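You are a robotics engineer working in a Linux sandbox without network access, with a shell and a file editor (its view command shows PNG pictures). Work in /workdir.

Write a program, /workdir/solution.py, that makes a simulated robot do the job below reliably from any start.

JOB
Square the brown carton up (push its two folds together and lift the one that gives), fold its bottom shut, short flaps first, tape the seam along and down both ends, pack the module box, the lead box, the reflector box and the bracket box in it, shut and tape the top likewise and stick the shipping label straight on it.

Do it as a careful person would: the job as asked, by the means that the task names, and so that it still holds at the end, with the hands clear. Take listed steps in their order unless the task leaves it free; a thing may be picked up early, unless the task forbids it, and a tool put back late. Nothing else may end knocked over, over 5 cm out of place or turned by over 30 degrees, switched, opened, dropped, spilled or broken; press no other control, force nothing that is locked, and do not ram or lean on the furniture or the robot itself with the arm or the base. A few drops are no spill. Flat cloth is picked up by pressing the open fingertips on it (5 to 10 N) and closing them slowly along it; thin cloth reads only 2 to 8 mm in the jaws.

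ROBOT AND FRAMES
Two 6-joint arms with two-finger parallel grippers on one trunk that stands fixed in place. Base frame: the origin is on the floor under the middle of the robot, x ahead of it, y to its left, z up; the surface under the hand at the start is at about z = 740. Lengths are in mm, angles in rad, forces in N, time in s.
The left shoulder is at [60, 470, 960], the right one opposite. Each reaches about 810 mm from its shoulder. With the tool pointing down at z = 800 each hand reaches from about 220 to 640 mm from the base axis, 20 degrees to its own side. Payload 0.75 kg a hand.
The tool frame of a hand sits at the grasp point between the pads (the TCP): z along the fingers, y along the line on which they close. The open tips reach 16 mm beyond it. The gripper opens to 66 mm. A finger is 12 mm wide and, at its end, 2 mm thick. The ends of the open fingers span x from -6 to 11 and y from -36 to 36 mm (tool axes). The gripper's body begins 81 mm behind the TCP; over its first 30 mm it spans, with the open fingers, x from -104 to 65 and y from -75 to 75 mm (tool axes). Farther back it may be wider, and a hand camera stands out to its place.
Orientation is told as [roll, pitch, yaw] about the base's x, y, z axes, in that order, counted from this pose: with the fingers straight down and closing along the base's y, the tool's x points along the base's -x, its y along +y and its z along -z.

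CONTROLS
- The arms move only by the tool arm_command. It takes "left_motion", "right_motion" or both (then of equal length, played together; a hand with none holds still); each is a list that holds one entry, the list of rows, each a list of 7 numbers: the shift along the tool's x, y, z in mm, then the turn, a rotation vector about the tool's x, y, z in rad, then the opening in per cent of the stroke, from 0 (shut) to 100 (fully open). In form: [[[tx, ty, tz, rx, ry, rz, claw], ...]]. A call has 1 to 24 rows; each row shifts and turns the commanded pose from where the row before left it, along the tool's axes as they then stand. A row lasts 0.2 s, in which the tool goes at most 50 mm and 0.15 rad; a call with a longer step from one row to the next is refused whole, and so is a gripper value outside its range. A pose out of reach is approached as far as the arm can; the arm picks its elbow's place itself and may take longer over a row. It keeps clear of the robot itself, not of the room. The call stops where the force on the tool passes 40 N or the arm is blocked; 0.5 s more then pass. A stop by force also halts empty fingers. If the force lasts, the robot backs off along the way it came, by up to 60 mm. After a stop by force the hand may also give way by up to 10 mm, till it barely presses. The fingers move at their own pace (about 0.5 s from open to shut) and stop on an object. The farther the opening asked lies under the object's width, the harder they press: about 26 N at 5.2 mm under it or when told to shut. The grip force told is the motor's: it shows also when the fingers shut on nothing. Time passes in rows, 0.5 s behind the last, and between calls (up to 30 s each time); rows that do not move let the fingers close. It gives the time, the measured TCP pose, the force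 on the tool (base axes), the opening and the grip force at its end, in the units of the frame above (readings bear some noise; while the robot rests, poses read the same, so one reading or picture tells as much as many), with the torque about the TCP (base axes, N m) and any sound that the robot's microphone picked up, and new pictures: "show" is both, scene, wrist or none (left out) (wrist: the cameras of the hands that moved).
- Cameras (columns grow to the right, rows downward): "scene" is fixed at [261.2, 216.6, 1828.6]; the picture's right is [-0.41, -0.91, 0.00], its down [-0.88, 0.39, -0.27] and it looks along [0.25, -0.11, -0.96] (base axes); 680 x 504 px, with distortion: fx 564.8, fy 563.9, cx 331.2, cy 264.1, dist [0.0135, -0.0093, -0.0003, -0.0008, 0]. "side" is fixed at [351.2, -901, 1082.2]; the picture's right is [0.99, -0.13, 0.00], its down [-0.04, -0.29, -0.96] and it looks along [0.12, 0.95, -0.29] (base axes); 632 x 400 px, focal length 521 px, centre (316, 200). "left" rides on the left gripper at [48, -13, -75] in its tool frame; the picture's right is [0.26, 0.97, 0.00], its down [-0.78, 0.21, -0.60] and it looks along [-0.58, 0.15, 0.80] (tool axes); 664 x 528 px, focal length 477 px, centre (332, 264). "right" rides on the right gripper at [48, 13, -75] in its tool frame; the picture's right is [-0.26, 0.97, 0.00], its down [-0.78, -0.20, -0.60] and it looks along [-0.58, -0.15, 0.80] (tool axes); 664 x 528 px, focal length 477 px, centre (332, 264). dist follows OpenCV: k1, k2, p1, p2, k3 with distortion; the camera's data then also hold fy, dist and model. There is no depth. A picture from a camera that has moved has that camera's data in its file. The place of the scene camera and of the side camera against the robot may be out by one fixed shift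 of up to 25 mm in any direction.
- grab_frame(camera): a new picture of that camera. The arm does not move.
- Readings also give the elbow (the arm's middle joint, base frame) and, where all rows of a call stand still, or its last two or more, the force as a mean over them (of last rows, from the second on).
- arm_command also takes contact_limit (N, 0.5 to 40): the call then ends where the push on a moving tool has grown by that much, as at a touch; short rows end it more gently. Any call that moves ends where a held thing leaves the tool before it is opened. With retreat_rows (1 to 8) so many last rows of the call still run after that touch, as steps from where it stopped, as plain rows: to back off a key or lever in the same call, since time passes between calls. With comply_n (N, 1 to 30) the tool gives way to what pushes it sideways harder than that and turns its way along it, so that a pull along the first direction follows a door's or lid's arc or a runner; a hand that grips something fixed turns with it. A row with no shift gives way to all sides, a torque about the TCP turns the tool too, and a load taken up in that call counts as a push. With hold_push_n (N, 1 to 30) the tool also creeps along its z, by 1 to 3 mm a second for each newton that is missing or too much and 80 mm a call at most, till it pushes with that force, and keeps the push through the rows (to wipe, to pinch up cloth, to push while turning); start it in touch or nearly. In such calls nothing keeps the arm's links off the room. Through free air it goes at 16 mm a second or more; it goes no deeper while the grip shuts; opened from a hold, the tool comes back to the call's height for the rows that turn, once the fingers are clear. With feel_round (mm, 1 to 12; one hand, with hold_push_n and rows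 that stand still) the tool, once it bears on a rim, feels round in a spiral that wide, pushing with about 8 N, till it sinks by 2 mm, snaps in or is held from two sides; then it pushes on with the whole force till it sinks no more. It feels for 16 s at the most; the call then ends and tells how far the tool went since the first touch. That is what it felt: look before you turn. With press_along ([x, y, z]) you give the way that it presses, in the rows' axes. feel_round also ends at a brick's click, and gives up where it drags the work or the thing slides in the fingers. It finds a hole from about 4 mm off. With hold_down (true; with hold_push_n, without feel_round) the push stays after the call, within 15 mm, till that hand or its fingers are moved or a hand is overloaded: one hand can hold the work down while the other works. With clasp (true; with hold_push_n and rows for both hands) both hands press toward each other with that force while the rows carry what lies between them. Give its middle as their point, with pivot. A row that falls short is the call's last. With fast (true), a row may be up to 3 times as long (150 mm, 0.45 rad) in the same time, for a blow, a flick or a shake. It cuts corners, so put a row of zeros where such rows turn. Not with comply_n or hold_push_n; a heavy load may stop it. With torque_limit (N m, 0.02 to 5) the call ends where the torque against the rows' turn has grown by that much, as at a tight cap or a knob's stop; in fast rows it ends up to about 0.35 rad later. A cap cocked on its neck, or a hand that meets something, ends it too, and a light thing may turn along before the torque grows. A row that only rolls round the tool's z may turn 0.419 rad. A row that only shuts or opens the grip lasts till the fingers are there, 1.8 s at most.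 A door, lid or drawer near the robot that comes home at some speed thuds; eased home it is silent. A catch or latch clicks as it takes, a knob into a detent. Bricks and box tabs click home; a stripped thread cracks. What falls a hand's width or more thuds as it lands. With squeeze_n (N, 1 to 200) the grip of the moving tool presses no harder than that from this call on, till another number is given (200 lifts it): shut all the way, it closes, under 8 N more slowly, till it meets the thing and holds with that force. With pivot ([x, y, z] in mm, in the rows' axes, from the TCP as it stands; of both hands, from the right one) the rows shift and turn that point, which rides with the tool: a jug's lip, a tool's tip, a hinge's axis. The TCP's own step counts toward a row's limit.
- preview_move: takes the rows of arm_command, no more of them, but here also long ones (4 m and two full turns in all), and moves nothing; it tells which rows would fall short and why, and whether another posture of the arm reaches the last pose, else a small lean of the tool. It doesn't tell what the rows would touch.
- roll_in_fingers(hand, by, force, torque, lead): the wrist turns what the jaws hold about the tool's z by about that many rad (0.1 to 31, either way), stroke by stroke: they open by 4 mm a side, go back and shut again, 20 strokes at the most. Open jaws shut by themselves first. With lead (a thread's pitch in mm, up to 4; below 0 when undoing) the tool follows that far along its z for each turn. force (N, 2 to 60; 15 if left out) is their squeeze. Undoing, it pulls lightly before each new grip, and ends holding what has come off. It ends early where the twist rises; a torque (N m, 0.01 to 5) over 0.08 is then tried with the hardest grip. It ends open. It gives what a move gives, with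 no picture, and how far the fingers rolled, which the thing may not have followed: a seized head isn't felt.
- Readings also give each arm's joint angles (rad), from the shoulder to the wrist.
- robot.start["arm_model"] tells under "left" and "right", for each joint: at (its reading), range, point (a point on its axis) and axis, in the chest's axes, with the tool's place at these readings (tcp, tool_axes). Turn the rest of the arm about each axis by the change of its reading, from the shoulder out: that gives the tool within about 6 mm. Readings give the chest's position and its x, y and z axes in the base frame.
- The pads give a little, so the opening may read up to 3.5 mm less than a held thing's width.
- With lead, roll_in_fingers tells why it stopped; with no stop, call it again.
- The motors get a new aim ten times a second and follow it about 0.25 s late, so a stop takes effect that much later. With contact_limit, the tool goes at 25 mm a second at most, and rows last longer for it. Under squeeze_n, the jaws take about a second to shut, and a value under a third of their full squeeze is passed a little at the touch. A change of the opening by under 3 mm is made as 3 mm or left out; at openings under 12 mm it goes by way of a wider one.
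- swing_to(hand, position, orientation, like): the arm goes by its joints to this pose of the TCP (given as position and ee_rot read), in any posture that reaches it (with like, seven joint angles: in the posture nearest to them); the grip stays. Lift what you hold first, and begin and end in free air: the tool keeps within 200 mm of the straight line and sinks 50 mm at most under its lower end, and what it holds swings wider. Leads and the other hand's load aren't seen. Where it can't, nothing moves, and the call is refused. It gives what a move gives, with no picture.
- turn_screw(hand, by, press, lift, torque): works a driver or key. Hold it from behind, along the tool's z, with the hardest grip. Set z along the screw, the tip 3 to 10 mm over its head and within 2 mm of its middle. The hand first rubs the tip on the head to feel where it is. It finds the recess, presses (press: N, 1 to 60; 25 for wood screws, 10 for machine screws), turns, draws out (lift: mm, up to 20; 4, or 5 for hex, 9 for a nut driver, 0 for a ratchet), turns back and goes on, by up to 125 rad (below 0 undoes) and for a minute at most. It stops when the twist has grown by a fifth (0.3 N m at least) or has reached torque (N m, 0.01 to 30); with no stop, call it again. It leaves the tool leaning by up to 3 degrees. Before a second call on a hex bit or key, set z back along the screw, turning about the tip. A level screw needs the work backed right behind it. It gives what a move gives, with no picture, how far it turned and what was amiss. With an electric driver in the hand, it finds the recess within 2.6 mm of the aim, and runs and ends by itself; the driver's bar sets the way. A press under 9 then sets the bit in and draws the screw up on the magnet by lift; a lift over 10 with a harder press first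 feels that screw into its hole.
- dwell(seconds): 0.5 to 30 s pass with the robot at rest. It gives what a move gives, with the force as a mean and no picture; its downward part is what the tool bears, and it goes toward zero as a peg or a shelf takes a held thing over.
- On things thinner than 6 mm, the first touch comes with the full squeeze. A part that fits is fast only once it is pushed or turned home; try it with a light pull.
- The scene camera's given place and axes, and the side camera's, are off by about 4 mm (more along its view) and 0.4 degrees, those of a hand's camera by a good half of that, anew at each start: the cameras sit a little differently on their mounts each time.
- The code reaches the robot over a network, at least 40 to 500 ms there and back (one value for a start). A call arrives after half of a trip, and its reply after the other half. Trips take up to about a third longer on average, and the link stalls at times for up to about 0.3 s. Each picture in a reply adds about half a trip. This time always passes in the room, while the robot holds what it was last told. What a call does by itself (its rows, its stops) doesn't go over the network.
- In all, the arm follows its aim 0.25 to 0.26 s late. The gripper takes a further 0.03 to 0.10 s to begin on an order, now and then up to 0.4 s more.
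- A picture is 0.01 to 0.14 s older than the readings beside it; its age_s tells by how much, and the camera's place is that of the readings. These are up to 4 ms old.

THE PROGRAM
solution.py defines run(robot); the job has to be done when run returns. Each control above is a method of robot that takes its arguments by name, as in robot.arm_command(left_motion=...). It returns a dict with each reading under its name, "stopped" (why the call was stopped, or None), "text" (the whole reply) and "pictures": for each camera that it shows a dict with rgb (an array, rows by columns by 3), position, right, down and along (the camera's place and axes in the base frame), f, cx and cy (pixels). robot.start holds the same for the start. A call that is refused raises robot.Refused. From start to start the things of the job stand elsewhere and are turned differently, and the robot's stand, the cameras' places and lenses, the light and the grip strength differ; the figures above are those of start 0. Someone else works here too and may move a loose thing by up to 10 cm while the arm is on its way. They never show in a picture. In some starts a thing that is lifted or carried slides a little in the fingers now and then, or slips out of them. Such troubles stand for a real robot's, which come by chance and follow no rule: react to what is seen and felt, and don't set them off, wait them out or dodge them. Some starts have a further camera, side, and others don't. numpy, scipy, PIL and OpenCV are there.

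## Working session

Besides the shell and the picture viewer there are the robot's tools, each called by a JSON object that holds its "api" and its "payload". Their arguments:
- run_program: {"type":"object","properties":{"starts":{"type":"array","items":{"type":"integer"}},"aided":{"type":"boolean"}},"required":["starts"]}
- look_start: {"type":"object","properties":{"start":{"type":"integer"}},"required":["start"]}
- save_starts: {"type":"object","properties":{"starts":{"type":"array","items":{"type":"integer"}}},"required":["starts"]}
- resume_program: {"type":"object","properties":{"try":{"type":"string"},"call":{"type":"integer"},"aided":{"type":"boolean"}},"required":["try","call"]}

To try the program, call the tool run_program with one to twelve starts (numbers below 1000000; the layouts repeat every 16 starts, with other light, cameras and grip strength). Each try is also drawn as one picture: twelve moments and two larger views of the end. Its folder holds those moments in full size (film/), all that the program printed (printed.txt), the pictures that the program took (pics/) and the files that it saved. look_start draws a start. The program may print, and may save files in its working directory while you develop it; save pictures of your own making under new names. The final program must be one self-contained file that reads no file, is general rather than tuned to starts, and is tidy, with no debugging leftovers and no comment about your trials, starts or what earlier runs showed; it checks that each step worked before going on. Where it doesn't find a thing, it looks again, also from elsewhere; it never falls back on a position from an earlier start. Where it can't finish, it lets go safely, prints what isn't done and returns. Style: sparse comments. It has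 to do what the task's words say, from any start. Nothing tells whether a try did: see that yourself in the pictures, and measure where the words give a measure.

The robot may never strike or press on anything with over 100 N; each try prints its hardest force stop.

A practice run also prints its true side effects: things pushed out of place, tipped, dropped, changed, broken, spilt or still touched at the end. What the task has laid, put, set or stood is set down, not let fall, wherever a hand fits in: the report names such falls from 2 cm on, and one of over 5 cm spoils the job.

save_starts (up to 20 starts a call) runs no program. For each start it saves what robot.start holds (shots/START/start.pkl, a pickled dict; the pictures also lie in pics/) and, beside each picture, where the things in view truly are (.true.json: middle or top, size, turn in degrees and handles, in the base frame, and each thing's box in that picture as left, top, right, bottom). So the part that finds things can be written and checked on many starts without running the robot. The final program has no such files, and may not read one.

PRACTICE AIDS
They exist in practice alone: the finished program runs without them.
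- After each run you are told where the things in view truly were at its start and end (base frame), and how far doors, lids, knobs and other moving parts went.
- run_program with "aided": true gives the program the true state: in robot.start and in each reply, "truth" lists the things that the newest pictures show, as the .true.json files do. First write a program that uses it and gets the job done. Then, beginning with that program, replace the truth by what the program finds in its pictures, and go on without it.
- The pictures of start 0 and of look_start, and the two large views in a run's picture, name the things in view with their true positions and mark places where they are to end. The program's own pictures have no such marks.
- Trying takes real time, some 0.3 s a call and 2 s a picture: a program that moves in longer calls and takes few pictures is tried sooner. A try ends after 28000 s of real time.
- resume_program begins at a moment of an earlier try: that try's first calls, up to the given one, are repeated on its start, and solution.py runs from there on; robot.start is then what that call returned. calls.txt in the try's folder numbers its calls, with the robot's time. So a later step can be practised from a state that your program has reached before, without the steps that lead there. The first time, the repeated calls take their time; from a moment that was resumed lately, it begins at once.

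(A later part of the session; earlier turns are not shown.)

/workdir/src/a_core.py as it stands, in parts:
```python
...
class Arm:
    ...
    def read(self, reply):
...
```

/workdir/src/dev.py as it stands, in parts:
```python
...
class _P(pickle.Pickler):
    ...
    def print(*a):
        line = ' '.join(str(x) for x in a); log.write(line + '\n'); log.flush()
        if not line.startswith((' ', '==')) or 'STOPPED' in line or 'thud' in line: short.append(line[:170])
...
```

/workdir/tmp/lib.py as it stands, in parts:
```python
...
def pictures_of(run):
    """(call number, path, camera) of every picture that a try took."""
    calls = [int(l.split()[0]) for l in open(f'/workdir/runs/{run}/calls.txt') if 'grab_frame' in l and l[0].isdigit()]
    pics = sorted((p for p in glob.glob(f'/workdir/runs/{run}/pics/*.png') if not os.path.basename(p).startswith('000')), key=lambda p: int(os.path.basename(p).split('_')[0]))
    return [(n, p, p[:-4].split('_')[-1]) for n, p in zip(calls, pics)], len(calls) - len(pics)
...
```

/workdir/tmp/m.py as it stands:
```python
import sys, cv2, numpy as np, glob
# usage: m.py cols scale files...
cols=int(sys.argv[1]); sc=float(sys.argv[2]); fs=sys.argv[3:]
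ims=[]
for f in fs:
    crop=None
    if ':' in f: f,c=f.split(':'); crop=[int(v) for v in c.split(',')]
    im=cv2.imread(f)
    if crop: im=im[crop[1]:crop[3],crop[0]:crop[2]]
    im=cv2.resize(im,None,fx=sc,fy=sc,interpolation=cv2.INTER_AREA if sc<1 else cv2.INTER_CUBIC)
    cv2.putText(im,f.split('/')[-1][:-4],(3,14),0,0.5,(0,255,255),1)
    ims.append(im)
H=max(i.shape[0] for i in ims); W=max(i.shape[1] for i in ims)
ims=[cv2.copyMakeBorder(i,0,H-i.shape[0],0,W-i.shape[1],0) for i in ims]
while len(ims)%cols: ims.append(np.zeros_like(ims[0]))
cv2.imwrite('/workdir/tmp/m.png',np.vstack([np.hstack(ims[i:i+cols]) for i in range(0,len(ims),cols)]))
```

```bash
cd /workdir; cat src/g_flaps.py
```

```text
# ---------------------------------------------------------------- flaps, and turning the carton

SHORT, LONG = (1, 3), (0, 2)
OVERBENT = {SHORT: 138.0, LONG: 90.0}
HAND_BUT_TIPS = np.vstack([BODY, finger_points(0, 25)])


def sides_for(rig, carton, pair):
    """Gives each arm the one of two opposite sides that lies toward it."""
    return dict(zip(rig.arms, sorted(pair, key=lambda k: -carton.wall(k)[1, 3])))


def choose_pair(job, options, points, solids, enough=20.0):
    """Chooses for both arms from options(arm), so that the hands also keep clear of each other."""
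    for first in (job.rig.right, job.rig.left):
        second = job.rig.other(first)
        try:
            (poses, tag), posture = choose(first, [(c, P, (P, tag)) for c, P, tag in options(first)], points, solids, enough)
            moving = [hand_solids(T, 0) for T in poses]
            return {first: (tag, posture), second: choose(second, options(second), points, solids, enough, moving)}
        except Failed:
            continue
    raise Failed("the two hands find no way to get there together")


def on_flap(carton, k, fold, grasp, out=0.0):
    """Shut fingertips on the outer face of a flap. grasp: the hand's turn from square on, its tilt, its closing line."""
    turn, tilt, across = grasp
    wall, flap = carton.wall(k), carton.flap(k, fold)
    tilt = np.interp(fold, [-60, -10, 90, 140], [84, tilt, tilt, 12 + abs(turn) / 5])
    R = wall[:3, :3] @ tool_axes(lean(turn, tilt), across)
    return touch(apply(flap, (-CARD_THICK / 2, 0, np.interp(fold, [90, 140], [56, 51]))), -flap[:3, 0], R, out)


def fold_reached(carton, k, arm):
    x, _, z = apply(inv(carton.flap(k, 0)) @ arm.place(), TIP)
    return np.degrees(np.arctan2(x, z)) + 4


def plan_flaps(job, carton, pair):
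    sides, far = sides_for(job.rig, carton, pair), OVERBENT[pair]
    first = min(carton.long if pair == LONG else carton.short, 0.0) - 4
    beside = carton.but(level=carton.level - 10).panels(20, LONG) * (pair == SHORT)

    def options(arm):
        found = []
        for turn in (0, 25, -25, 50, -50):
            for tilt in (32, 45):
                for across in (EX, -EX, EY, -EY):
                    grasp = (turn, tilt, across)
                    poses = [on_flap(carton, sides[arm], first, grasp, 25)]
                    poses += [on_flap(carton, sides[arm], fold, grasp) for fold in np.linspace(first, far, 7)]
                    found.append((abs(turn) / 50 + (pair == LONG) * (abs(across[0]) + (45 - tilt) / 40), poses, grasp))
        return found

    return sides, first, choose_pair(job, options, HAND_BUT_TIPS, job.solids() + beside + carton.panels()[::2] + [TOP], 14)


def fold_flaps(job, pair, seconds):
    """Pushes two opposite flaps in at once and holds them there, so that the creases set."""
    rig, carton, far = job.rig, job.carton, OVERBENT[pair]
    sides, first, plans = plan_flaps(job, carton, pair)
    for arm, (_, posture) in plans.items():
        job.go(arm, posture, 0)
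    job.glance()

    def push(steps, forces):
        rig.play({arm: [on_flap(carton, k, fold, plans[arm][0], out) for fold, out, _ in steps] for arm, k in sides.items()},
                 loads={arm: [[(-carton.flap(k, fold)[:3, 0] * forces[arm] * share, TIP)] for fold, _, share in steps]
                        for arm, k in sides.items()})

    forces = dict.fromkeys(rig.arms, 6.0 if pair == LONG else 4.0)
    push([(first, out, 0) for out in (18, 12, 6, 2)], forces)
    for begin, end in zip((first, 36, 70), (36, 70, far)):
        push([(fold, 0, np.interp(fold, [first + 4, first + 30], [0, 1])) for fold in np.linspace(begin, end, 3 + int((end - begin) / 5))], forces)
        more = dict(forces)
        for _ in range(5):
            behind = [arm for arm, k in sides.items() if fold_reached(carton, k, arm) < end - (3.5 if end == far else 12)
                      and -arm.force @ carton.flap(k, end)[:3, 0] < 24]
            if not behind:
                break
            more.update({arm: more[arm] + 3 for arm in behind})
            push([(end, 0, 1)] * 2, more)
    reached = min(fold_reached(carton, k, arm) for arm, k in sides.items())
    rig.wait(seconds)
    rest = 88.0 if pair == SHORT else 52.0
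    push([(fold, 0, 0) for fold in np.arange(far - 3, rest - 30, -6)] + [(rest - 30, 15, 0), (rest - 30, 35, 0)], forces)
    check(reached > far - 14, "the flaps do not go down")
    job.carton = carton.but(angle=90.0, **{"short" if pair == SHORT else "long": rest})


def fold_short_flaps(job):
    if job.carton.level == BOTTOM_UP:
        make_square(job)
    else:
        job.survey()
        arrange(job, lambda carton: plan_flaps(job, carton, SHORT) and 0, (-55, -70, -42, 70, -90))
    fold_flaps(job, SHORT, 180)


def fold_long_flaps(job):
    job.survey(*(job.carton.but(long=fold) for fold in (job.carton.long, 0.0, 40.0)), wanted=["tape gun"])
    arrange(job, lambda carton: plan_flaps(job, carton, LONG) and taping_cost(job, carton), TAPING_AZIMUTHS)
    fold_flaps(job, LONG, 120)


def spread_flaps(job):
    """Bends the long top flaps outward, to let a hand in."""
    rig = job.rig
    job.survey(free=("long",))
    carton = job.carton
    sides = sides_for(rig, carton, LONG)

    def hand(arm, fold, out, up, grasp):
        flap = carton.flap(sides[arm], fold)
        R = carton.wall(sides[arm])[:3, :3] @ tool_axes(lean(*grasp), -EY)
        return shifted(touch(apply(flap, (CARD_THICK / 2, 0, 60)), flap[:3, 0], R, out), up * EZ)

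    first = min(carton.long, 0.0)
    steps = [(first, 17, up) for up in (50, 36, 24, 12, 0)] + [(first, out, 0) for out in (13, 9)]
    steps += [(fold, np.interp(fold, [-30, 0], [0, 7]), 0) for fold in np.linspace(first - 4, -96, 22)]
    steps += [(-96, 0, 0)] * 40 + [(fold, 3, 0) for fold in range(-90, -41, 8)] + [(-40, 8, up) for up in (10, 30, 50)]
    plans = choose_pair(job, lambda arm: [(abs(turn) / 60 + tilt / 30, [hand(arm, *step, (turn, tilt)) for step in steps[:30:4]], (turn, tilt))
                                          for turn in (0, 50, -50) for tilt in (10, 16, 22)], SHUT_HAND, job.solids(), 12)
    for arm, (_, posture) in plans.items():
        job.go(arm, posture, 0)
    job.glance()
    job.carton = carton.but(long=-50.0)
    rig.play({arm: [hand(arm, *step, plans[arm][0]) for step in steps] for arm in rig.arms},
             loads={arm: [[(carton.flap(k, fold)[:3, 0] * np.interp(n, [7, 11, 68, 69], [0, 5, 5, 0]), TIP)]
                          for n, (fold, _, _) in enumerate(steps)] for arm, k in sides.items()})
    job.survey(free=("long",))
    check(job.carton.long < -38, "the top flaps do not stay spread")


def sweep_room(job, cartons):
    """The least room that the walls of these cartons have."""
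    rims = [apply(carton.place, np.linspace(carton.corner(k), carton.corner(k + 1), 12) + z * EZ)
            for carton in cartons for k in range(4) for z in (10, 70)]
    return room([pose()], np.vstack(rims), job.solids()) - CARD_THICK


def plan_swivel(job, target):
    """Both hands' postures and ways to take the carton between the fingertips and turn and shift it.
    Spread flaps are pinched instead of the walls beneath them."""
    carton, here = job.carton, job.carton.place
    turn = wrap(heading(target) - heading(here), np.pi)
    turn += np.pi * (turn < -rad(75))
    steps = [(0, out) for out in (35, 27, 19, 12, 7, 3, 0, -2, -4, -5, -5, -5)]
    steps += [(t, -5) for t in np.linspace(0, 1, 6 + int(abs(turn) * 9 + apart(here, target)[0] / 12))]
    steps += [(1, out) for out in (-5, -5, -5, 0, 5, 15, 25, 35)]
    keys = steps[:1] + [(t, 0) for t in np.linspace(0, 1, 5)] + steps[-1:]
    placed = {t: carton.but(place=planar(*blend(here, target, t)[:2, 3], heading(here) + t * turn)) for t, _ in keys + steps}
    check(sweep_room(job, [placed[t] for t, _ in steps[11:-7]]) > 0, "there is no room to turn the carton")

    def plan(pair):
        pinched = pair == LONG and carton.long < -20
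        frames = {arm: {t: placed[t].flap(k, carton.long) if pinched else placed[t].wall(k) for t in placed}
                  for arm, k in sides_for(job.rig, placed[0.5], pair).items()}

        def hand(arm, t, out, first, last, tilt, roll):
            F, swerve = frames[arm][t], first + t * (last - first)
            if pinched:
                return F @ tip_at((0, 0, FLAP - 17 + out), rot_x(rad(swerve)) @ stance(90, 0, roll))
            return touch(apply(F, (-CARD_THICK / 2, 0, carton.level - 30)), -F[:3, 0], F[:3, :3] @ stance(swerve, tilt, roll), out)

        grasps = [(a, b, tilt, roll) for a in (-40, -20, 0, 20, 40) for b in (-40, -20, 0, 20, 40)
                  for tilt in (58, 42)[:2 - pinched] for roll in (0, 180)]
        plans = choose_pair(job, lambda arm: [((abs(g[0]) + abs(g[1]) + abs(58 - g[2])) / 90, [hand(arm, *key, *g) for key in keys], g)
                                              for g in grasps], OPEN_HAND if pinched else SHUT_HAND, job.solids() + [TOP])
        openings = [34 * pinched * (not 8 <= k < len(steps) - 8) for k in range(1, len(steps))]
        return 0, (openings, {arm: (posture, [hand(arm, *step, *grasp) for step in steps[1:]])
                              for arm, (grasp, posture) in plans.items()})

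    return cheapest(plan, [(abs(placed[0.5].wall(pair[0])[0, 0]), pair) for pair in (LONG, SHORT)])


def swivel(job, target):
    openings, plans = plan_swivel(job, target)
    for arm, (posture, _) in plans.items():
        job.go(arm, posture, openings[0])
    job.glance()
    job.carton = job.carton.but(place=target)
    job.rig.play({arm: way for arm, (_, way) in plans.items()}, dict.fromkeys(plans, openings))


def arrange(job, cost_of, azimuths, best_y=-10):
    """Turns and shifts the carton till cost_of finds the next step easy enough. The best azimuth comes first."""
    def plan(place):
        cost = cost_of(job.carton.but(place=place))
        plan_swivel(job, place)
        return cost, (cost, place)

    def search(job):
        candidates = []
        for k, azimuth in enumerate(azimuths):
            for x in np.arange(max(345, job.edge + 85), 441, 18):
                for y in range(-130, 111, 24):
                    place = planar(x, y, rad(azimuth))
                    spare = sweep_room(job, [job.carton.but(place=place)])
                    if spare > 8:
                        candidates.append((0.35 * k + abs(x - 395) / 50 + abs(y - best_y) / 90 + max(0.0, 1 - spare / 50) ** 2, place))
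        return cheapest(plan, candidates, 120)

    for limit in (1.5, 2.5, 4):
        try:
            if job.carton.place[0, 3] > job.edge + 62 and cost_of(job.carton) < limit:
                return
        except Failed:
            pass
        swivel(job, with_room(job, search)[1])
        job.survey()
    cost_of(job.carton)


def plan_flip(job, carton):
    """Both hands' ways to clasp the carton by its long walls, lift it, turn it end over end and set it down."""
    place = carton.facing_away().place
    rising = [(z, 0, np.interp(z, [RIM_X, 215], [20, 0])) for z in np.linspace(RIM_X, 215, 12)]
    heights = [*np.linspace(215, 70, 16), *np.arange(66, UPRIGHT - HEIGHT / 2 - 2, -4)]
    sinking = [(z, np.pi, np.interp(z, [100, 200], [-36, 0])) for z in heights]
    steps = ([(*rising[0], out) for out in (30, 22, 14, 8, 3, 0, -2, -4)]
             + [(*step, -4) for step in rising + [(215, a, 0) for a in np.linspace(0, np.pi, 32)] + sinking]
             + [(*sinking[-1], out) for out in (-4, 0, 6, 16, 30)])
    check(place[0, 3] < job.board[0, 3] - 140, "the carton stands too near the board")

    def hand(arm, sense, roll, z, turn, tilt, out):
        R = stance(-90 * arm.side, 90 - tilt, roll)
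        return place @ pose(z * EZ, rot_y(sense * turn)) @ touch(arm.side * (WIDTH / 2 + CARD_THICK) * EY, arm.side * EY, R, out)

    def plan(sense):
        rated = {arm: rate(arm, [(0, [hand(arm, sense, roll, *step) for step in steps[::5] + steps[-1:]], roll) for roll in (0, 180)],
                           OPEN_HAND, job.solids() + [TOP]) for arm in job.rig.arms}
        cost = sum(cost for cost, _, _ in rated.values()) / 3
        return cost, (cost, {arm: (posture, [hand(arm, sense, roll, *step) for step in steps],
                                   [[(place[:3, 1] * arm.side * 6 * (out < -3), TIP)] for *_, out in steps])
                             for arm, (_, roll, posture) in rated.items()})

    return cheapest(plan, [(0, 1), (0, -1)])


def turn_over(job):
    """Either way up the carton has the same outline; the tape tells which side is on top."""
    job.survey()
    if seam_taped(job) > 0.5:
        arrange(job, lambda carton: plan_flip(job, carton)[0], (-10, 5, -22), 35)
        _, plans = plan_flip(job, job.carton)
        for arm, (posture, _, _) in plans.items():
            job.go(arm, posture, 56)
        job.glance()
        job.rig.play({arm: plan[1] for arm, plan in plans.items()}, loads={arm: plan[2] for arm, plan in plans.items()})
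        job.survey()
        check(seam_taped(job) < 0.5, "the carton is not turned over")
    job.carton = Carton(job.carton.place, UPRIGHT)
```

```bash
cd /workdir; cat src/h_tape.py; python3 - <<'E'
exec(open('tmp/lib.py').read())
P,_=pictures_of('126_start109'); print([(n,p[-14:]) for n,p,c in P if n>340])
E
```

```text
# ---------------------------------------------------------------- taping

END = LENGTH / 2 + CARD_THICK
TAPING_AZIMUTHS = (-28, -36, -20, -44)


def stretch(*keys):
    """Rows from key to key; each key ends with the number of rows that lead to it."""
    return [keys[0][:-1]] + [row for a, b in zip(keys, keys[1:]) for row in np.linspace(a[:-1], b[:-1], b[-1] + 1)[1:]]


# The roller's track: along the seam, over the carton's top, the gun's pitch, the shares of the hand's lead and of its push
# on an end wall, and the push down.
TO_FAR_END = stretch((END + 36, 30, 100, 0, 0, 0, 0), (END + 30, -48, 128, 0, 0, 0, 7), (END + 14, -48, 130, 0, 0, 0, 3))
UP_THE_END = stretch((END + 12, -48, 130, 1, 1, 0, 0), (END + 12, -9, 130, 1, 1, 0, 7))
OFF_THE_END = stretch((END + 12, -9, 130, 1, 1, 0, 0), (END + 12, -9, 130, 0.2, 0.55, 0, 5), (END + 15, -2, 128, 0, 0, 0, 3),
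                      (END + 14, 42, 103, 0, 0, 0, 7))
ONTO_THE_TOP = stretch((END + 8, 42, 100, 0, 0, 0, 0), (END - 16, 38, 84, 0, 0, 0, 6), (END - 16, 18, 81, 0, 0, 0, 5),
                       (END - 16, 13, 81, 0, 0, 9, 4))
FIRST_HALF = stretch((END - 22, 11, 83, 0, 0, 10, 0), (END - 40, 11, 88, 0, 0, 10, 3), (0, 11, 88, 0, 0, 10, 12))
SECOND_HALF = stretch((-5, 11, 88, 0, 0, 10, 0), (-END + 20, 11, 86, 0, 0, 10, 14), (-END + 3, 11, 86, 0, 0, 9, 6),
                      (-END + 3, 20, 86, 0, 0, 0, 3), (-END - 12, 24, 60, 0, 0, 0, 6), (-END - 24, 12, 30, 0, 0, 0, 7),
                      (-END - 22, -13, 20, 0, 0, 0, 4), (-END - 14, -13, 20, 0, 0, 0, 2))
DOWN_THE_END = stretch((-END - 12, -13, 20, -1, -1, 0, 0), (-END - 12, -46, 32, -1, -1, 0, 6))
CUT = stretch((-END - 12, -46, 32, -1, -1, 0, 0), (-END - 12, -46, 32, -0.2, -0.55, 0, 5), (-END - 20, -42, 37, 0, 0, 0, 3),
              (-END - 26, -5, 55, 0, 0, 0, 6), (-END - 45, 30, 76, 0, 0, 0, 6), (-END - 85, 50, 85, 0, 0, 0, 5))
# How far the fingers stand open when the handle is levered round in them by so many degrees.
PRY_ANGLES = np.arange(0.0, 40)
PRY_WIDTHS = 21.8 / np.cos(rad(PRY_ANGLES)) + 12 * np.tan(rad(PRY_ANGLES))


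def gun_axes(azimuth, pitch):
    return rot_z(rad(azimuth)) @ rot_x(np.pi / 2) @ rot_z(-rad(pitch))


def gun_at(carton, s, z, pitch, lead=0.0):
    """The gun's pose with its roller at s along the seam and z over the shut flaps, turned on about the grip by the lead."""
    grip = GUN_HOLD[:3, 3]
    return carton.top() @ pose((s, 0, z), gun_axes(0, pitch)) @ pose(grip - ROLLER, rot_z(-rad(lead))) @ pose(-grip)


def track_of(carton, hold):
    steps = (TO_FAR_END + UP_THE_END + OFF_THE_END + FIRST_HALF + SECOND_HALF + DOWN_THE_END + CUT)[::4] + CUT[-1:]
    return [gun_at(carton, *step[:3], 22 * step[3]) @ hold for step in steps]


def outreach(arm, poses):
    """How far out from the shoulder the wrist gets; far out, the shoulder cannot lift the gun."""
    return max(np.linalg.norm((apply(T, (0, 0, -HAND)) - arm.shoulder)[:2]) for T in poses)


def plan_track(job, carton, hold, spare=0.0):
    arm, poses = job.rig.right, track_of(carton, hold)
    points = np.vstack([BODY, apply(inv(hold), GUN_POINTS)])
    cost, _, posture = rate(arm, [(0, poses, None)], points, job.solids("tape gun") + [PLATE], 25, bend=-1)
    reach = outreach(arm, poses)
    check(reach < 535 - spare, "the seam is too far for the tape gun")
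    return cost + max(0.0, reach - 490) / 20, posture


def raising(lying, azimuth, slide):
    """The gun's way from lying to hanging nose down. While it is flat, the table bears its nose, which slides back."""
    nose = ROLLER - GUN_LEVEL * EZ
    first = lying @ pose(nose)
    last, way = pose(first[:3, 3] - slide * lying[:3, 0], gun_axes(azimuth, 70)), []
    for t in np.linspace(0, 1, 33):
        T = blend(first, last, t) @ pose(-nose)
        lift = TABLE - apply(T, GUN_POINTS)[:, 2].min() - 2 + 500 * max(0, t - 0.8)
        way.append(shifted(T, lift * EZ))
    return way


def plan_gun(job, carton, spare=0.0):
    """The right hand's way with the gun. It takes the handle aslant, so that the wrist need not flip afterwards."""
    options, lying, grip = [], job.places["tape gun"], GUN_HOLD[:3, 3]
    for slant, turn, slide in product((11, 15), (-20, 0, -40, 20), (70, 130, 190)):
        first = lying @ pose(grip + EZ, rot_x(rad(slant))) @ pose(-grip)
        way = [T @ GUN_HOLD for T in [first] + raising(first, np.degrees(heading(lying)) + turn, slide)]
        cost = (slant - 11) / 8 + abs(turn + 20) / 60 + slide / 400 + max(0.0, outreach(job.rig.right, way[8:]) - 440) / 40
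        options.append((cost, reaching(way[0])[:2] + way[1::4], way))
    points = np.vstack([BODY, finger_points(GUN_OPENING), apply(inv(GUN_HOLD), GUN_POINTS)])
    return rate(job.rig.right, options, points, job.solids("tape gun") + [carton.bulk(spare)], 20, bend=-1)


def straddle(carton, R, fold, out=0.0):
    """Open fingertips on both long flaps, one on each side of the seam, and their opening."""
    _, y, z = apply(inv(carton.place) @ carton.flap(0, fold), (-CARD_THICK / 2, 0, 56))
    return carton.place @ tip_at((-75, 0, z + out + 6 * abs(R[2, 0])), R), 2 * y


def plan_straddle(job, carton):
    axes = [(abs(tilt - 35) / 20 + roll / 900, stance(0, tilt, roll)) for tilt in (35, 25, 45) for roll in (0, 180)]
    options = [(cost, [straddle(carton, R, *key)[0] for key in ((50, 45), (90, 0))], R) for cost, R in axes]
    return rate(job.rig.left, options, OPEN_HAND, job.solids())


def plan_steady(job, carton):
    """The left fingertips on the flap beside the seam, out of the gun's way."""
    options = []
    for azimuth in (-90, -75, -60):
        for s in (0, -30):
            poses = [carton.place @ touch(vec(s, 58, carton.level + CARD_THICK / 2), EZ, stance(azimuth, 40, 180), out)
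                     for out in (50, 0)]
            options.append(((90 + azimuth) / 60 - s / 100, poses, poses[1]))
    return rate(job.rig.left, options, SHUT_HAND, job.solids())


def taping_cost(job, carton, spare=1.0):
    """How hard it is to tape the carton at this place; with spare, it may also end up a little off it."""
    shut = carton.facing_away().but(short=90.0, long=50.0)
    check(abs(azimuth_of(shut.place[:3, 0]) + 32) < 23 - 5 * spare, "the seam lies askew for the tape gun")
    cost = plan_track(job, shut, GUN_HOLD, 8 * spare)[0] + plan_straddle(job, shut)[0] + plan_steady(job, shut)[0]
    plan_gun(job, shut, 9 * spare)
    return cost


def take_gun(job):
    arm, lying = job.rig.right, job.places["tape gun"]
    _, way, posture = plan_gun(job, job.carton)
    pinch_gun(job, way[0], posture)
    hold = inv(pose((4.5, -2, 1.5), rot_y(rad(1.5)))) @ GUN_HOLD
    job.take_up(arm, "tape gun", hold)
    job.way_back[arm] = [lying] + [T @ inv(hold) for T in way[1:]], GUN_OPENING
    job.rig.play({arm: way[1:]})
    job.check_grip(arm)


def sight_roller(job, loose_end=True):
    """Sees with the left camera where the roller hangs, and corrects the hold for the gun's twist."""
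    rig, arm = job.rig, job.rig.right
    rig.settle(arm, within=3)
    job.check_grip(arm)
    hold, view = job.held[arm][1], rig.look(rig.left)
    gun = arm.place() @ inv(hold)
    facing = pose(apply(gun, ROLLER), np.column_stack([EZ, gun[:3, 2], np.cross(EZ, gun[:3, 2])]))
    leeway = 40.0 * loose_end
    tape = view.flatten(facing, np.arange(-22 - leeway, 11 + leeway), np.arange(-106.0, 107), np.float32(view.tinted(12, 48, 0.5)))
    shape = np.full((33, 73), -0.4, np.float32)
    shape[:10], shape[10:, 12:-12] = -1.2 * loose_end, 1
    score = cv2.matchTemplate(tape, shape, cv2.TM_CCORR) / (shape > 0).sum()
    up, aside = np.unravel_index(score.argmax(), score.shape) - vec(leeway, 70)
    twist = pose(GUN_HOLD[:3, 3], rot_y(-aside / (ROLLER - GUN_HOLD[:3, 3])[0])) @ pose(-GUN_HOLD[:3, 3])
    if score.max() > 0.55:
        job.take_up(arm, "tape gun", inv(twist) @ hold)
    check(score.max() > 0.55 and abs(up) < 18 and apart(job.held[arm][1], GUN_HOLD)[1] < rad(12), "the gun has slid in the fingers")


def roll_along(job, steps, lead=0.0, push=0.0, rise=0.0, shift=0.0):
    arm, carton = job.rig.right, job.carton
    hold = job.held[arm][1]
    job.rig.play({arm: [gun_at(carton, s + shift, z + rise * abs(share), pitch, lead * share) @ hold for s, z, pitch, share, *_ in steps]},
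                 loads={arm: [[(carton.place[:3, :3] @ (push * share, 0, down), apply(inv(hold), ROLLER))]
                              for *_, share, down in steps]})


def pry_of(arm):
    return np.interp(arm.width, PRY_WIDTHS, PRY_ANGLES)


def roller_at(job, way=0):
    """Where the roller is over the carton's top; way tells which way round the handle may be levered."""
    arm, grip = job.rig.right, GUN_HOLD[:3, 3]
    gun = arm.place() @ inv(job.held[arm][1]) @ pose(grip, rot_z(rad(way * pry_of(arm))))
    return apply(inv(job.carton.top()) @ gun, ROLLER - grip)


def press_wall(job, step, within, harder=0, lead=0.0, push=0.0, rise=0.0):
    """Presses the roller on an end wall at the step's height. That levers the fingers open, which gauges the push;
    the hand turns on by the same angle, its lead. Gives the lead, the push and the rise that it takes."""
    arm, last, firm = job.rig.right, -np.inf, False
    enough = np.interp(arm.squeeze, (21, 33), (13, 5)) + harder
    for _ in range(14):
        pried, (s, _, z) = pry_of(arm), roller_at(job, step[3])
        check(abs(s) > END - 4, "the roller has not met the end of the carton")
        firm, low = firm or pried > enough or push > 13 + harder / 2, step[1] - z
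        if firm and abs(low) < within:
            break
        if not firm:
            if pried < last + 2.5 and (push or abs(low) < 6):
                push += 1.5 + 1.5 * (not push)
            rise, lead, last = rise - 1.6 * (pried + 1 - lead), pried + 1, pried
        rise = np.clip(rise + 0.6 * low, -30, 30)
        roll_along(job, [step], lead, push, rise)
    return lead, push, rise


def lift_off(rig, arm):
    arm.load = []
    rig.move(arm, arm.goal() @ pose((0, 0, -15)), step=5)
    rig.move(arm, arm.goal() @ pose((0, 0, -40)))


def press_flaps(job):
    """Holds both long flaps down with the left fingertips."""
    rig, arm, carton = job.rig, job.rig.left, job.carton
    _, R, posture = plan_straddle(job, carton)
    job.go(arm, posture, STROKE)
    job.glance()
    steps = [(50, out) for out in (32, 20, 10, 0)] + [(fold, 0) for fold in (*range(53, 91, 3), 90, 90)]
    poses, openings = zip(*(straddle(carton, R, *step) for step in steps))
    rig.play({arm: poses}, {arm: openings}, {arm: [[(np.interp(fold, [53, 90], [0, 14]) * EZ, TIP)] for fold, _ in steps]})
    arm.load = [(14 * EZ, TIP)]
    check(abs(arm.miss()[2]) < 7, "the long flaps do not lie down")
    job.carton = carton.but(long=90.0)


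def start_strip(job):
    """Rolls the tape up the far end, where it is heard to come off the roll. Tells how far out that end was felt."""
    rig, arm = job.rig, job.rig.right
    job.go(arm, plan_track(job, job.carton, job.held[arm][1])[1])
    for harder in (0, 4, 8):
        sight_roller(job)
        rig.heard = ""
        roll_along(job, TO_FAR_END)
        pressing = press_wall(job, UP_THE_END[0], 12, harder)
        roll_along(job, UP_THE_END, *pressing)
        pressing = press_wall(job, UP_THE_END[-1], 4, harder, *pressing)
        stuck, out = "rip" in rig.heard, roller_at(job, 1)[0] - UP_THE_END[-1][0]
        rig.heard = ""
        roll_along(job, OFF_THE_END[:None if stuck else 8], *pressing)
        if stuck:
            return out
        rig.move(arm, *(gun_at(job.carton, *step[:3]) @ job.held[arm][1] for step in TO_FAR_END[7::-7]), step=15)
    raise Failed("the tape does not take on the carton")


def land_roller(job, out):
    """Sets the roller on the top just behind the edge, and corrects the hold for the gun's creep along its handle."""
    arm = job.rig.right
    sight_roller(job, loose_end=False)
    for farther in (0, 8):
        roll_along(job, ONTO_THE_TOP, shift=min(out, 0) - farther)
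        z = roller_at(job)[2]
        if z > -2 and pry_of(arm) < 8:
            return job.take_up(arm, "tape gun", pose((11 - z, 0, 0)) @ job.held[arm][1])
        roll_along(job, OFF_THE_END[8:])
    raise Failed("the roller has not got on to the carton")


def finish_strip(job):
    """Rolls the tape down the near end, again and harder if it is not heard to take, and cuts it.
    Tells whether it has stayed in one piece."""
    rig, whole = job.rig, True
    for harder in (0, 4, 8):
        whole, rig.heard = whole and "snap" not in rig.heard, ""
        pressing = press_wall(job, DOWN_THE_END[0], 7, harder)
        whole = whole and "snap" not in rig.heard
        roll_along(job, DOWN_THE_END, *pressing)
        pressing = press_wall(job, DOWN_THE_END[-1], 8, harder, *pressing)
        if "rip" in rig.heard or harder == 8:
            break
        roll_along(job, CUT[:8] + stretch((*CUT[8], 0), (*SECOND_HALF[-3], 5), (*SECOND_HALF[-1], 2)), *pressing)
    roll_along(job, CUT, *pressing)
    return whole


def steady_carton(job):
    """Shifts the left hand from the seam to the flap beside it."""
    rig, arm = job.rig, job.rig.left
    lift_off(rig, arm)
    _, steady, posture = plan_steady(job, job.carton)
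    job.go(arm, posture, 0)
    rig.move(arm, shifted(steady, 8 * EZ), step=12)
    rig.move(arm, steady, step=3)
    arm.load = [(14 * EZ, TIP)]
    rig.play({arm: [steady] * 2})


def withdraw_gun(job):
    """Takes the gun back over the carton, leaning it so that the wrist keeps off its dead point."""
    arm, (s, _, z) = job.rig.right, roller_at(job)
    out = np.copysign(max(abs(s), (END + 50) * (z < 0)), s)
    job.rig.move(arm, *(job.carton.top() @ pose((s, 0, z), rot_x(rad(tilt)) @ gun_axes(0, 85)) @ pose(-ROLLER) @ job.held[arm][1]
                        for s, z, tilt in ((out, z + 5, 0), (out, 75, 12), (END, 75, 12))), step=18)


def lay_tape(job):
    """One strip up the far end, along the seam and down the near end. Tells whether it has stayed in one piece."""
    rig = job.rig
    left, right = rig.arms
    press_flaps(job)
    try:
        land_roller(job, start_strip(job))
        roll_along(job, FIRST_HALF)
        steady_carton(job)
        roll_along(job, SECOND_HALF)
        return finish_strip(job)
    finally:
        if right in job.held:
            withdraw_gun(job)
        lift_off(rig, left)
        job.carton.long = 50.0


def tape_on(view, frame, lengths):
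    """For each length along the frame's x, whether tape lies there: it is more saturated than the card or, in glare, redder."""
    found, (red, green, blue) = [], view.rgb.transpose(2, 0, 1)
    for image, times in (((red - blue) / (red + 1), 1.16), ((red - green) / np.maximum(red - blue, 1), 1.08)):
        strip, beside = (np.median(view.flatten(frame, lengths, ys, image), axis=1)
                         for ys in (np.arange(-9.0, 10, 2), np.r_[-58:-43:2.0, 44:59:2.0]))
        found.append(strip > times * np.median(beside))
    return np.any(found, axis=0)


def seam_taped(job):
    """The share of the upper seam that has tape on it."""
    return tape_on(job.rig.look(), job.carton.top(), np.arange(-102.0, 103, 3)).mean()


def tape_holds(job):
    """Looks at the seam and at both ends."""
    rig, top = job.rig, job.carton.facing_away().top()
    if seam_taped(job) < 0.9:
        return False
    for arm, end in ((rig.left, top @ pose(R=rot_z(np.pi))), (rig.right, top)):
        down = end @ pose((END, 0, 0), rot_y(np.pi / 2))
        inward = azimuth_of(-end[:3, 0])
        directions = [(inward - turn, tilt) for turn in (40, 20, 55, 0, -25) for tilt in (55, 42, 68)]
        if tape_on(job.peek(arm, apply(down, (30, 0, 0)), directions, 230), down, np.arange(8.0, 33, 2)).mean() < 0.9:
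            return False
    return True


def apply_tape(job):
    recover_gun(job)
    if job.carton.long < 41:
        fold_long_flaps(job)
        job.survey(free=("long",))
    try:
        taping_cost(job, job.carton, 0)
    except Failed:
        arrange(job, lambda carton: taping_cost(job, carton), TAPING_AZIMUTHS)
    job.carton = job.carton.facing_away()
    take_gun(job)
    job.strip_laid = lay_tape(job)
    job.put_back(job.rig.right)


def tape_seam(job):
    if not job.strip_laid:
        apply_tape(job)
    elif job.gun_dropped:
        with suppress(Failed):
            recover_gun(job)
    survey_seam(job)
    holds, job.strip_laid = job.strip_laid and tape_holds(job), False
    check(holds, "the tape does not run along the seam and down both ends")
    job.carton.long = 90.0
[(343, '/384_scene.png'), (344, '/385_scene.png'), (350, 's/391_left.png'), (355, '/396_right.png'), (361, '/402_scene.png'), (362, '/403_scene.png'), (370, '/411_scene.png'), (378, '/419_scene.png'), (389, '/430_scene.png'), (403, '/444_scene.png'), (404, '/445_scene.png'), (405, '/446_scene.png'), (406, '/447_scene.png'), (415, '/456_scene.png'), (429, '/470_scene.png'), (430, '/471_scene.png'), (431, '/472_scene.png'), (432, '/473_scene.png'), (441, '/482_scene.png'), (455, '/496_scene.png'), (456, '/497_scene.png'), (457, '/498_scene.png'), (458, '/499_scene.png'), (466, '/507_scene.png'), (479, '/520_scene.png'), (480, '/521_scene.png'), (481, '/522_scene.png'), (482, 's/523_side.png')]
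```

```bash
cd /workdir/runs/126_start109/pics; python3 ../../../tmp/m.py 3 2 403_scene.png:220,110,450,340 445_scene.png:220,110,450,340 471_scene.png:220,110,450,340; cd /workdir; cat src/e_things.py
```

```text
# ---------------------------------------------------------------- the things of the job

BOXES = {"module box": (150, 58, 36), "lead box": (80, 55, 30),
         "reflector box": (70, 52, 22), "bracket box": (76, 44, 32)}
# hue from, hue to, least saturation
TINTS = {"module box": (17, 37, 0.52), "lead box": (41, 66, 0.42), "reflector box": (-18, 14, 0.4),
         "bracket box": (210, 242, 0.42), "tape gun": (-18, 14, 0.42)}
# the white panel that parts a box's colour
PRINT_WIDTH = 30
WEIGHTS = {"module box": 1.5, "lead box": 0.6, "reflector box": 0.3, "bracket box": 0.6, "tape gun": 3.5, "label": 0.0}
ROLLER, ROLL, HANDLE = vec(142, -50, 0), vec(37, 9.5, 0), vec(-88.5, -18, 0)
GUN_LEVEL, LABEL_LEVEL = 29.0, 75.0
LABEL = (114, 76, 0.4)
BOARD, BOARD_LEAN = (427, 305), rad(30)
CARD_THICK = 3.4
# heights of the long flaps' hinges, standing on the open top flaps and on the shut bottom
BOTTOM_UP, UPRIGHT = FLAP + HEIGHT, HEIGHT + CARD_THICK / 2


def gun_solids(T):
    return [Solid(T @ pose(ROLL), (106, 106, 58), 53), Solid(T @ pose(HANDLE), (130, 22, 34)),
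            Solid(T @ pose(ROLLER), (24, 24, 54), 12), Solid(T @ pose((108, -22, 0), rot_z(-0.6)), (85, 44, 54))]


def gun_red(T, view):
    """What shows of its handle and hub; on its back a plate covers part of each."""
    if apply(inv(T), view.T[:3, 3])[2] < -150:
        return [Solid(T @ pose(HANDLE - 9 * EX), (111, 19, 28), 3), Solid(T @ pose((36, 34, -24)), (50, 19, 2), 9)]
    return [Solid(T @ pose(HANDLE), (129, 22, 34), 3), Solid(T @ pose(ROLL + 24.5 * EZ), (72, 72, 2), 36)]


def ways_to_lie(name):
    """A thing's sizes and its poses over a place on the table. The gun may also stand on its roll and handle."""
    if name == "tape gun":
        return [(None, pose(GUN_LEVEL * EZ)), (None, pose((GUN_LEVEL - 3) * EZ, rot_x(np.pi))),
                (None, pose(48.5 * EZ, rot_x(-np.pi / 2) @ rot_z(rad(-21))))]
    if name == "label":
        return [(vec(*LABEL), pose(LABEL_LEVEL * EZ))]
    a, b, c = BOXES[name]
    return [(vec(*size), pose(size[2] / 2 * EZ)) for size in ((a, b, c), (a, c, b), (b, c, a))]


def with_roll(view, hidden, guesses, lie):
    """Those guesses at the gun's place that have its roll where the picture is orange or red."""
    warm = view.tinted(-18, 48, 0.42) | hidden
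    rolls = [view.shade(gun_solids(planar(*x) @ lie)[:1]) for x in guesses]
    return [x for x, roll in zip(guesses, rolls) if warm[roll].sum() > 0.3 * roll.sum()]


def board_plate(T, thick=4.0):
    return [Solid(T @ pose(R=rot_y(BOARD_LEAN)) @ pose((thick / 2, 0, BOARD[1] / 2)), (thick, *BOARD))]


class Carton:
    """Where the carton is and how it is folded. Its frame has x along the seam and z toward the open end.

    Sides 0 to 3 face +y, -x, -y and +x. Angles are in degrees.
    """

    def __init__(self, place, level=BOTTOM_UP, angle=90.0, lying=False, short=0.0, long=0.0):
        self.place, self.level, self.angle, self.lying = place, level, angle, lying
        self.short, self.long = short, long

    def but(self, **changes):
        return Carton(**{**vars(self), **changes})

    def facing_away(self):
        """The same carton with its x pointing away from the robot."""
        return self.but(place=self.place @ pose(R=rot_z(np.pi * (self.place[0, 0] < 0))))

    def frame(self):
        """A lying carton's place is the middle of the wall beneath, with x toward its top flaps."""
        if not self.lying:
            return self.place
        a = rad(self.angle)
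        return self.place @ pose((RIM_X, -WIDTH / 2 * np.cos(a), WIDTH / 2 * np.sin(a) + CARD_THICK),
                                 np.column_stack([-EY, EZ, -EX]))

    def top(self):
        """A frame in the middle of the shut flaps' upper face."""
        return self.place @ pose((0, 0, self.level + CARD_THICK / 2))

    def corner(self, k):
        a = rad(self.angle)
        ahead = LENGTH / 2 * (1 - 2 * (k % 2)) + WIDTH / 2 * np.cos(a)
        return vec(ahead, WIDTH / 2 * np.sin(a), 0) * (1 - 2 * (k % 4 // 2))

    def wall(self, k):
        """A frame at the foot of a side, in the middle of the card, with x inward."""
        a, b = self.corner(k), self.corner(k + 1)
        along = unit(a - b)
        inward = np.cross(along, EZ)
        return self.frame() @ pose((a + b - CARD_THICK * inward) / 2, np.column_stack([inward, along, EZ]))

    def flap(self, k, fold):
        """A frame in a flap's hinge, with z along the flap and x out of its inner face."""
        return self.wall(k) @ pose((0, 0, self.level - 4 * (k % 2)), rot_y(rad(fold)))

    def panels(self, thick=CARD_THICK, sides=range(4)):
        """Walls and flaps, thickened outward."""
        found, out = [], (CARD_THICK - thick) / 2
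        for k in sides:
            span, fold = (WIDTH, self.short) if k % 2 else (LENGTH, self.long)
            overlap = 2 * CARD_THICK * np.sin(rad(self.angle))
            found += [Solid(self.wall(k) @ pose((out, 0, self.level / 2)), (thick, span + overlap, self.level)),
                      Solid(self.flap(k, fold) @ pose((out, 0, FLAP / 2)), (thick, span - 6, FLAP))]
        return found

    def seen(self):
        floor = [Solid(self.place @ pose((0, 0, 4)), (LENGTH, WIDTH, 8))] * int(self.level == UPRIGHT)
        return self.panels() + floor

    def bulk(self, spare=0.0):
        T = self.place
        corners = apply(inv(T), np.vstack([panel.corners() for panel in self.panels()]))
        low, high = corners.min(0), corners.max(0)
        return Solid(T @ pose((low + high) / 2), high - low + 2 * spare)

    def cover(self):
        """Solids that cover it in a picture, with all that is in it."""
        if self.long > -20:
            return [self.bulk()]
        return self.panels(14) + [self.but(long=0.0).bulk()]


def flat_values(T):
    return vec(T[0, 3], T[1, 3], heading(T))


class Job:
    """What is known of the table, and the looking that keeps it up to date."""

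    def __init__(self, rig):
        self.rig = rig
        self.rng = np.random.default_rng(1)
        self.carton = self.board = self.edge = self.span = self.feeder = self.label = None
        self.places, self.sizes = {}, {name: vec(*size) for name, size in {**BOXES, "label": LABEL}.items()}
        self.loose = ["tape gun", "label", *BOXES]
        self.packed = {}
        self.held = {}
        self.way_back = {}
        self.last_seen, self.doubted = {}, {}
        self.gun_home, self.gun_dropped, self.strip_laid = None, False, False

    def body(self, name, T):
        return gun_solids(T) if name == "tape gun" else [Solid(T, self.sizes[name])]

    def things(self, *skip):
        feeder = [Solid(self.feeder @ pose((36, 0, -LABEL_LEVEL / 2)), (112, 124, LABEL_LEVEL))] if self.feeder is not None else []
        return feeder + [solid for name, T in self.places.items() if name not in skip
                         for solid in ([Solid(T, LABEL + vec(6, 6, 20))] if name == "label" else self.body(name, T))]

    def solids(self, *skip):
        """All that stands on the table but the carton."""
        return self.things(*skip) + board_plate(self.board, 120.0)

    def in_hands(self, skip=None):
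        return [solid for arm, (name, hold) in self.held.items() if arm is not skip
                for solid in self.body(name, arm.place() @ inv(hold))]

    def take_up(self, arm, name, hold):
        """Notes that a hand holds a thing; hold is the tool's pose in the thing's frame."""
        self.held[arm] = name, hold
        self.places.pop(name, None)
        arm.carried = surface(self.body(name, inv(hold)))
        arm.load = [(-WEIGHTS[name] * EZ, apply(inv(hold), (15 * (name == "tape gun"), 0, 0)))]

    def let_go(self, arm):
        self.held.pop(arm, None)
        arm.carried, arm.load = np.zeros((0, 3)), []

    def lose(self, arm):
        name, hold = self.held[arm]
        self.last_seen[name] = np.r_[(arm.place() @ inv(hold))[:2, 3], TABLE]
        self.gun_dropped |= name == "tape gun"
        self.let_go(arm)

    def check_grip(self, arm):
        name, hold = self.held[arm]
        if arm.width < 12:
            self.lose(arm)
            raise Failed(f"the {name} has slipped out of the fingers")

    def put_back(self, arm):
        """Sets what a hand holds down where it came from."""
        name, hold = self.held[arm]
        places, opening = self.way_back[arm]
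        way = [T @ hold for T in places[1:]]
        self.go(arm, posture_for(arm, way[::-1], arm.aim, -(name == "tape gun"))[1])
        self.rig.play({arm: way[::-1]})
        self.let_go(arm)
        self.rig.grip(arm, opening)
        self.places[name] = places[0]
        self.rig.move(arm, way[0] @ pose((0, 0, -60)), step=12)

    def go(self, arm, posture, opening=None):
        """Takes an arm through free air to a posture."""
        if opening is not None and abs(arm.claw * STROKE / 100 - opening) > 1:
            self.rig.grip(arm, opening)
        carton = self.carton.panels() if self.carton.long < -20 else [self.carton.bulk()]
        # The gun's weight would twist it in fingers that point up or down.
        level = arm in self.held and self.held[arm][0] == "tape gun"
        check(any(travel(self.rig, arm, posture, self.solids() + self.in_hands(arm) + carton, level) for _ in range(3)),
              f"the {arm.name} arm has come to another posture")

    def park(self, *arms):
        for arm in arms or self.rig.arms:
            if arm not in self.held and np.abs(arm.aim - parked(arm)).max() > 0.05:
                self.go(arm, parked(arm))

    def peek(self, arm, target, directions, distance=260.0):
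        """A hand camera's picture of the target; directions list (azimuth, tilt) as for lean, best first."""
        options = []
        for k, (azimuth, tilt) in enumerate(directions):
            for spin in (180, 0, 90, 270):
                T = aim_camera(arm, target - distance * lean(azimuth, tilt), target, rad(azimuth + spin + 1))
                options.append((k / 4, [T], None))
        solids = self.solids() + self.in_hands() + [self.carton.bulk(), TOP] + arm_solids(self.rig.other(arm))
        self.go(arm, choose(arm, options, OPEN_HAND, solids, 40)[1], STROKE)
        self.rig.wait(0.5)
        return self.rig.look(arm)

    def overlook(self, arm, target):
        """A picture of the target from above, on the arm's side of it."""
        toward = azimuth_of(target - arm.shoulder)
        return self.peek(arm, target, [(toward + turn, tilt) for tilt in (30, 45, 15) for turn in (0, 30, -30)], 330)

    def hidden(self, view, solids):
        arms = [solid for arm in self.rig.arms if arm is not view.arm for solid in arm_solids(arm)]
        return grown(view.shade(arms + [PLATE]), 4) | grown(view.shade(solids), 2) | view.fingers()

    def on_table(self, point):
        return self.edge - 20 < point[0] < self.edge + 560 and abs(point[1]) < 720

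    def patches(self, view, name):
        """Where a picture has this thing's colour, the middles of those patches, and where it could be hidden."""
        alike = [] if name == "label" else self.things(name, "label") + self.in_hands()
        hidden = self.hidden(view, alike + self.carton.cover())
        gap = PRINT_WIDTH * view.focal[0] / (view.T[2, 3] - TABLE - 30) * (name in BOXES)
        return *blobs((view.pale() if name == "label" else view.tinted(*TINTS[name])) & ~hidden, 120, gap), hidden

    def sight(self, view, name, in_sight=0.6):
        """Looks for a thing in a picture, first where it was. Tells whether it is found."""
        mask, middles, hidden = self.patches(view, name)
        trials = [(size, lie, None, 0.8) for size, lie in ways_to_lie(name)]
        if name in self.places:
            start = flat_values(self.places[name])
            trials.insert(0, (self.sizes.get(name), inv(planar(*start)) @ self.places[name], [start], in_sight))
        best, found = 0.82, None
        for size, lie, starts, least in trials:
            def shape(x):
                return gun_red(planar(*x) @ lie, view) if size is None else [Solid(planar(*x) @ lie, size)]

            if starts is None:
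                parts = [solid.T[:3, 3] for solid in shape(np.zeros(3))]
                points = [(view.on_plane(middle, part[2]), part) for middle in middles for part in parts]
                yaws = rad(np.arange(-180, 180, 15) if size is None else np.arange(-90, 90, 30))
                starts = [vec(*(p - rot_z(yaw) @ part)[:2], yaw) for p, part in points if self.on_table(p) for yaw in yaws]
                if size is None:
                    starts = with_roll(view, hidden, starts, lie)
            fit, share, x = best_fit(view, mask, hidden, shape, starts, (30, 30, 0.5), 3)
            fit += 0.08 * (lie[2, 2] < 0.5) - 0.04 * (name in BOXES and size[2] > BOXES[name][2])
            if fit > best and share > least:
                best, found = fit + 0.01, (size, planar(*x) @ lie)
            if found and (best > 0.9 or name not in BOXES):
                break
        if found:
            self.note(view, name, *found)
        return bool(found)

    def note(self, view, name, size, place):
        before, self.places[name], self.last_seen[name] = self.places.get(name), place, place[:3, 3]
        if name == "tape gun":
            moved_by_others = before is not None and apart(before, place)[0] > 50
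            if self.gun_home is None or moved_by_others:
                self.gun_home = place
        elif name in BOXES:
            self.sizes[name] = size
        else:
            self.places[name] = self.feeder = toward_feeder(view, place)

    def sight_carton(self, view, expected, free=(), wide=True):
        """Fits each of these cartons to a picture, with some of its angles free. Gives the best, or None."""
        mask = cv2.GaussianBlur(view.warmth(), (0, 0), 0.7) > 0.052
        if self.label is not None:
            mask |= blobs(view.pale() & ~view.shade(board_plate(self.board)), 300)[0]
        hidden = self.hidden(view, self.things("label") + self.in_hands() + board_plate(self.board))
        spread = (30, 30, 0.3, *[15] * len(free))
        shifts = [np.r_[dx, dy, rad(turn), [0] * len(free)] for dx in range(-120, 121, 40)
                  for dy in range(-120, 121, 40) for turn in (-40, -20, 0, 20, 40)]
        best = (0.88, None)
        for steps in ([0], shifts)[:1 + wide]:
            for carton in expected:
                def moved(x):
                    return carton.but(place=planar(*x[:3]), **dict(zip(free, x[3:])))

                first = np.r_[flat_values(carton.place), [getattr(carton, name) for name in free]]
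                fit, share, x = best_fit(view, mask, hidden, lambda v: moved(v).seen(),
                                         [first + step for step in steps], spread, 4)
                if fit > best[0] and share > (0.3 if wide else 0.12 * (view.arm is None)):
                    best = (fit, moved(x))
            if best[0] > 0.93:
                break
        return best[1]

    def sight_fixtures(self, view):
        """Finds the table's edges and the instruction board."""
        xs, ys = np.arange(120, 700, 2.0), np.arange(-800, 800, 4.0)
        top = view.flatten(pose((0, 0, TABLE)), xs, ys, np.float32(view.tinted(185, 240, 0.09)))
        self.edge = xs[np.argmax(np.convolve(top[:, np.abs(ys) < 450].mean(1) > 0.25, np.ones(10))[9:] > 9.5)]
        self.span = ys[top[xs > self.edge].mean(0) > 0.2][[0, -1]]
        guesses = [vec(self.edge + dx, y, 0) for dx in (440, 490, 540) for y in range(-200, 201, 80)]
        fit, _, x = best_fit(view, blobs(view.pale(), 6000)[0], self.hidden(view, []),
                             lambda v: board_plate(planar(*v)), guesses, (40, 60, 0.2))
        check(fit > 0.75, "the instruction board is not in sight")
        self.board = planar(*x)

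    def doubt(self, name, place):
        """Calls for another look at a thing, unless that has found it at this very place before."""
        before, self.doubted[name] = self.doubted.get(name), place
        check(before is not None and apart(before, place)[0] < 8, f"the {name} was moved")

    def still_there(self, view, name):
        """How well a picture shows a thing where it was, and how much of that place is in sight."""
        T, (mask, _, hidden) = self.places[name], self.patches(view, name)
        return agreement(view, gun_red(T, view) if name == "tape gun" else self.body(name, T), mask, hidden)

    def glance(self):
        """Makes sure, from where the arms are, that nothing has been moved meanwhile."""
        view = self.rig.look()
        for name, T in [(name, self.places[name]) for name in self.loose if name in self.places]:
            fit, share = self.still_there(view, name)
            if fit < 0.7 and self.sight(view, name, 0.85):
                check(apart(T, self.places[name])[0] < 25, f"the {name} was moved")
            elif fit < 0.3 and share > 0.6:
                self.doubt(name, T)
        seen = self.sight_carton(view, [self.carton], wide=False)
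        if seen is None:
            seen = self.sight_carton(view, [self.carton])
        if seen is not None and apart(seen.place, self.carton.place)[0] > 25:
            self.doubt("carton", self.carton.place)

    def find(self, name, view):
        """Finds a thing in the scene picture or, failing that, with the hands' cameras.
        One that the carton hides is taken to be where it was last seen, till a hand misses it there."""
        if self.sight(view, name) or name in self.places and self.still_there(view, name)[1] < 0.6:
            return
        spots = [vec(self.edge + dx, y, TABLE) for y in (300, -300, 500, -500, 100, -100) for dx in (120, 300)]
        last = self.last_seen.get(name)
        for spot in spots if last is None else [last] + sorted(spots, key=lambda spot: np.linalg.norm(spot - last)):
            arm = self.rig.left if spot[1] > 0 else self.rig.right
            try:
                found = arm not in self.held and self.sight(self.overlook(arm, spot), name)
            except Failed:
                continue
            self.park(arm)
            if found:
                return
        raise Failed(f"the {name} is nowhere in sight")

    def survey(self, *expected, free=(), wanted=()):
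        """Stands back and looks at the whole table. The carton has to be one of those expected."""
        self.park()
        view, expected = self.rig.look(), expected or [self.carton]
        for _ in range(2):
            for name in self.loose:
                self.sight(view, name)
            seen = self.sight_carton(view, expected, free)
            if seen is None or apart(seen.place, self.carton.place)[0] < 25:
                break
            self.carton = seen
        for arm in self.rig.arms:
            if seen is None and arm not in self.held:
                seen = self.sight_carton(self.overlook(arm, self.carton.bulk().T[:3, 3]), expected, free)
                self.park(arm)
        check(seen, "the carton is not as it should be")
        self.carton = seen
        for name in wanted:
            self.find(name, view)


def toward_feeder(view, T):
    """The label's frame, turned so that its x points to the dark feeder under it."""
    ends = [view.flatten(T, side * np.arange(63.0, 78, 3), np.arange(-40.0, 41, 8)).mean() for side in (1, -1)]
    return T if ends[0] <= ends[1] else T @ pose(R=rot_z(np.pi))


def take_stock(job):
    job.sight_fixtures(job.rig.look())
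    job.survey(wanted=job.loose)
```

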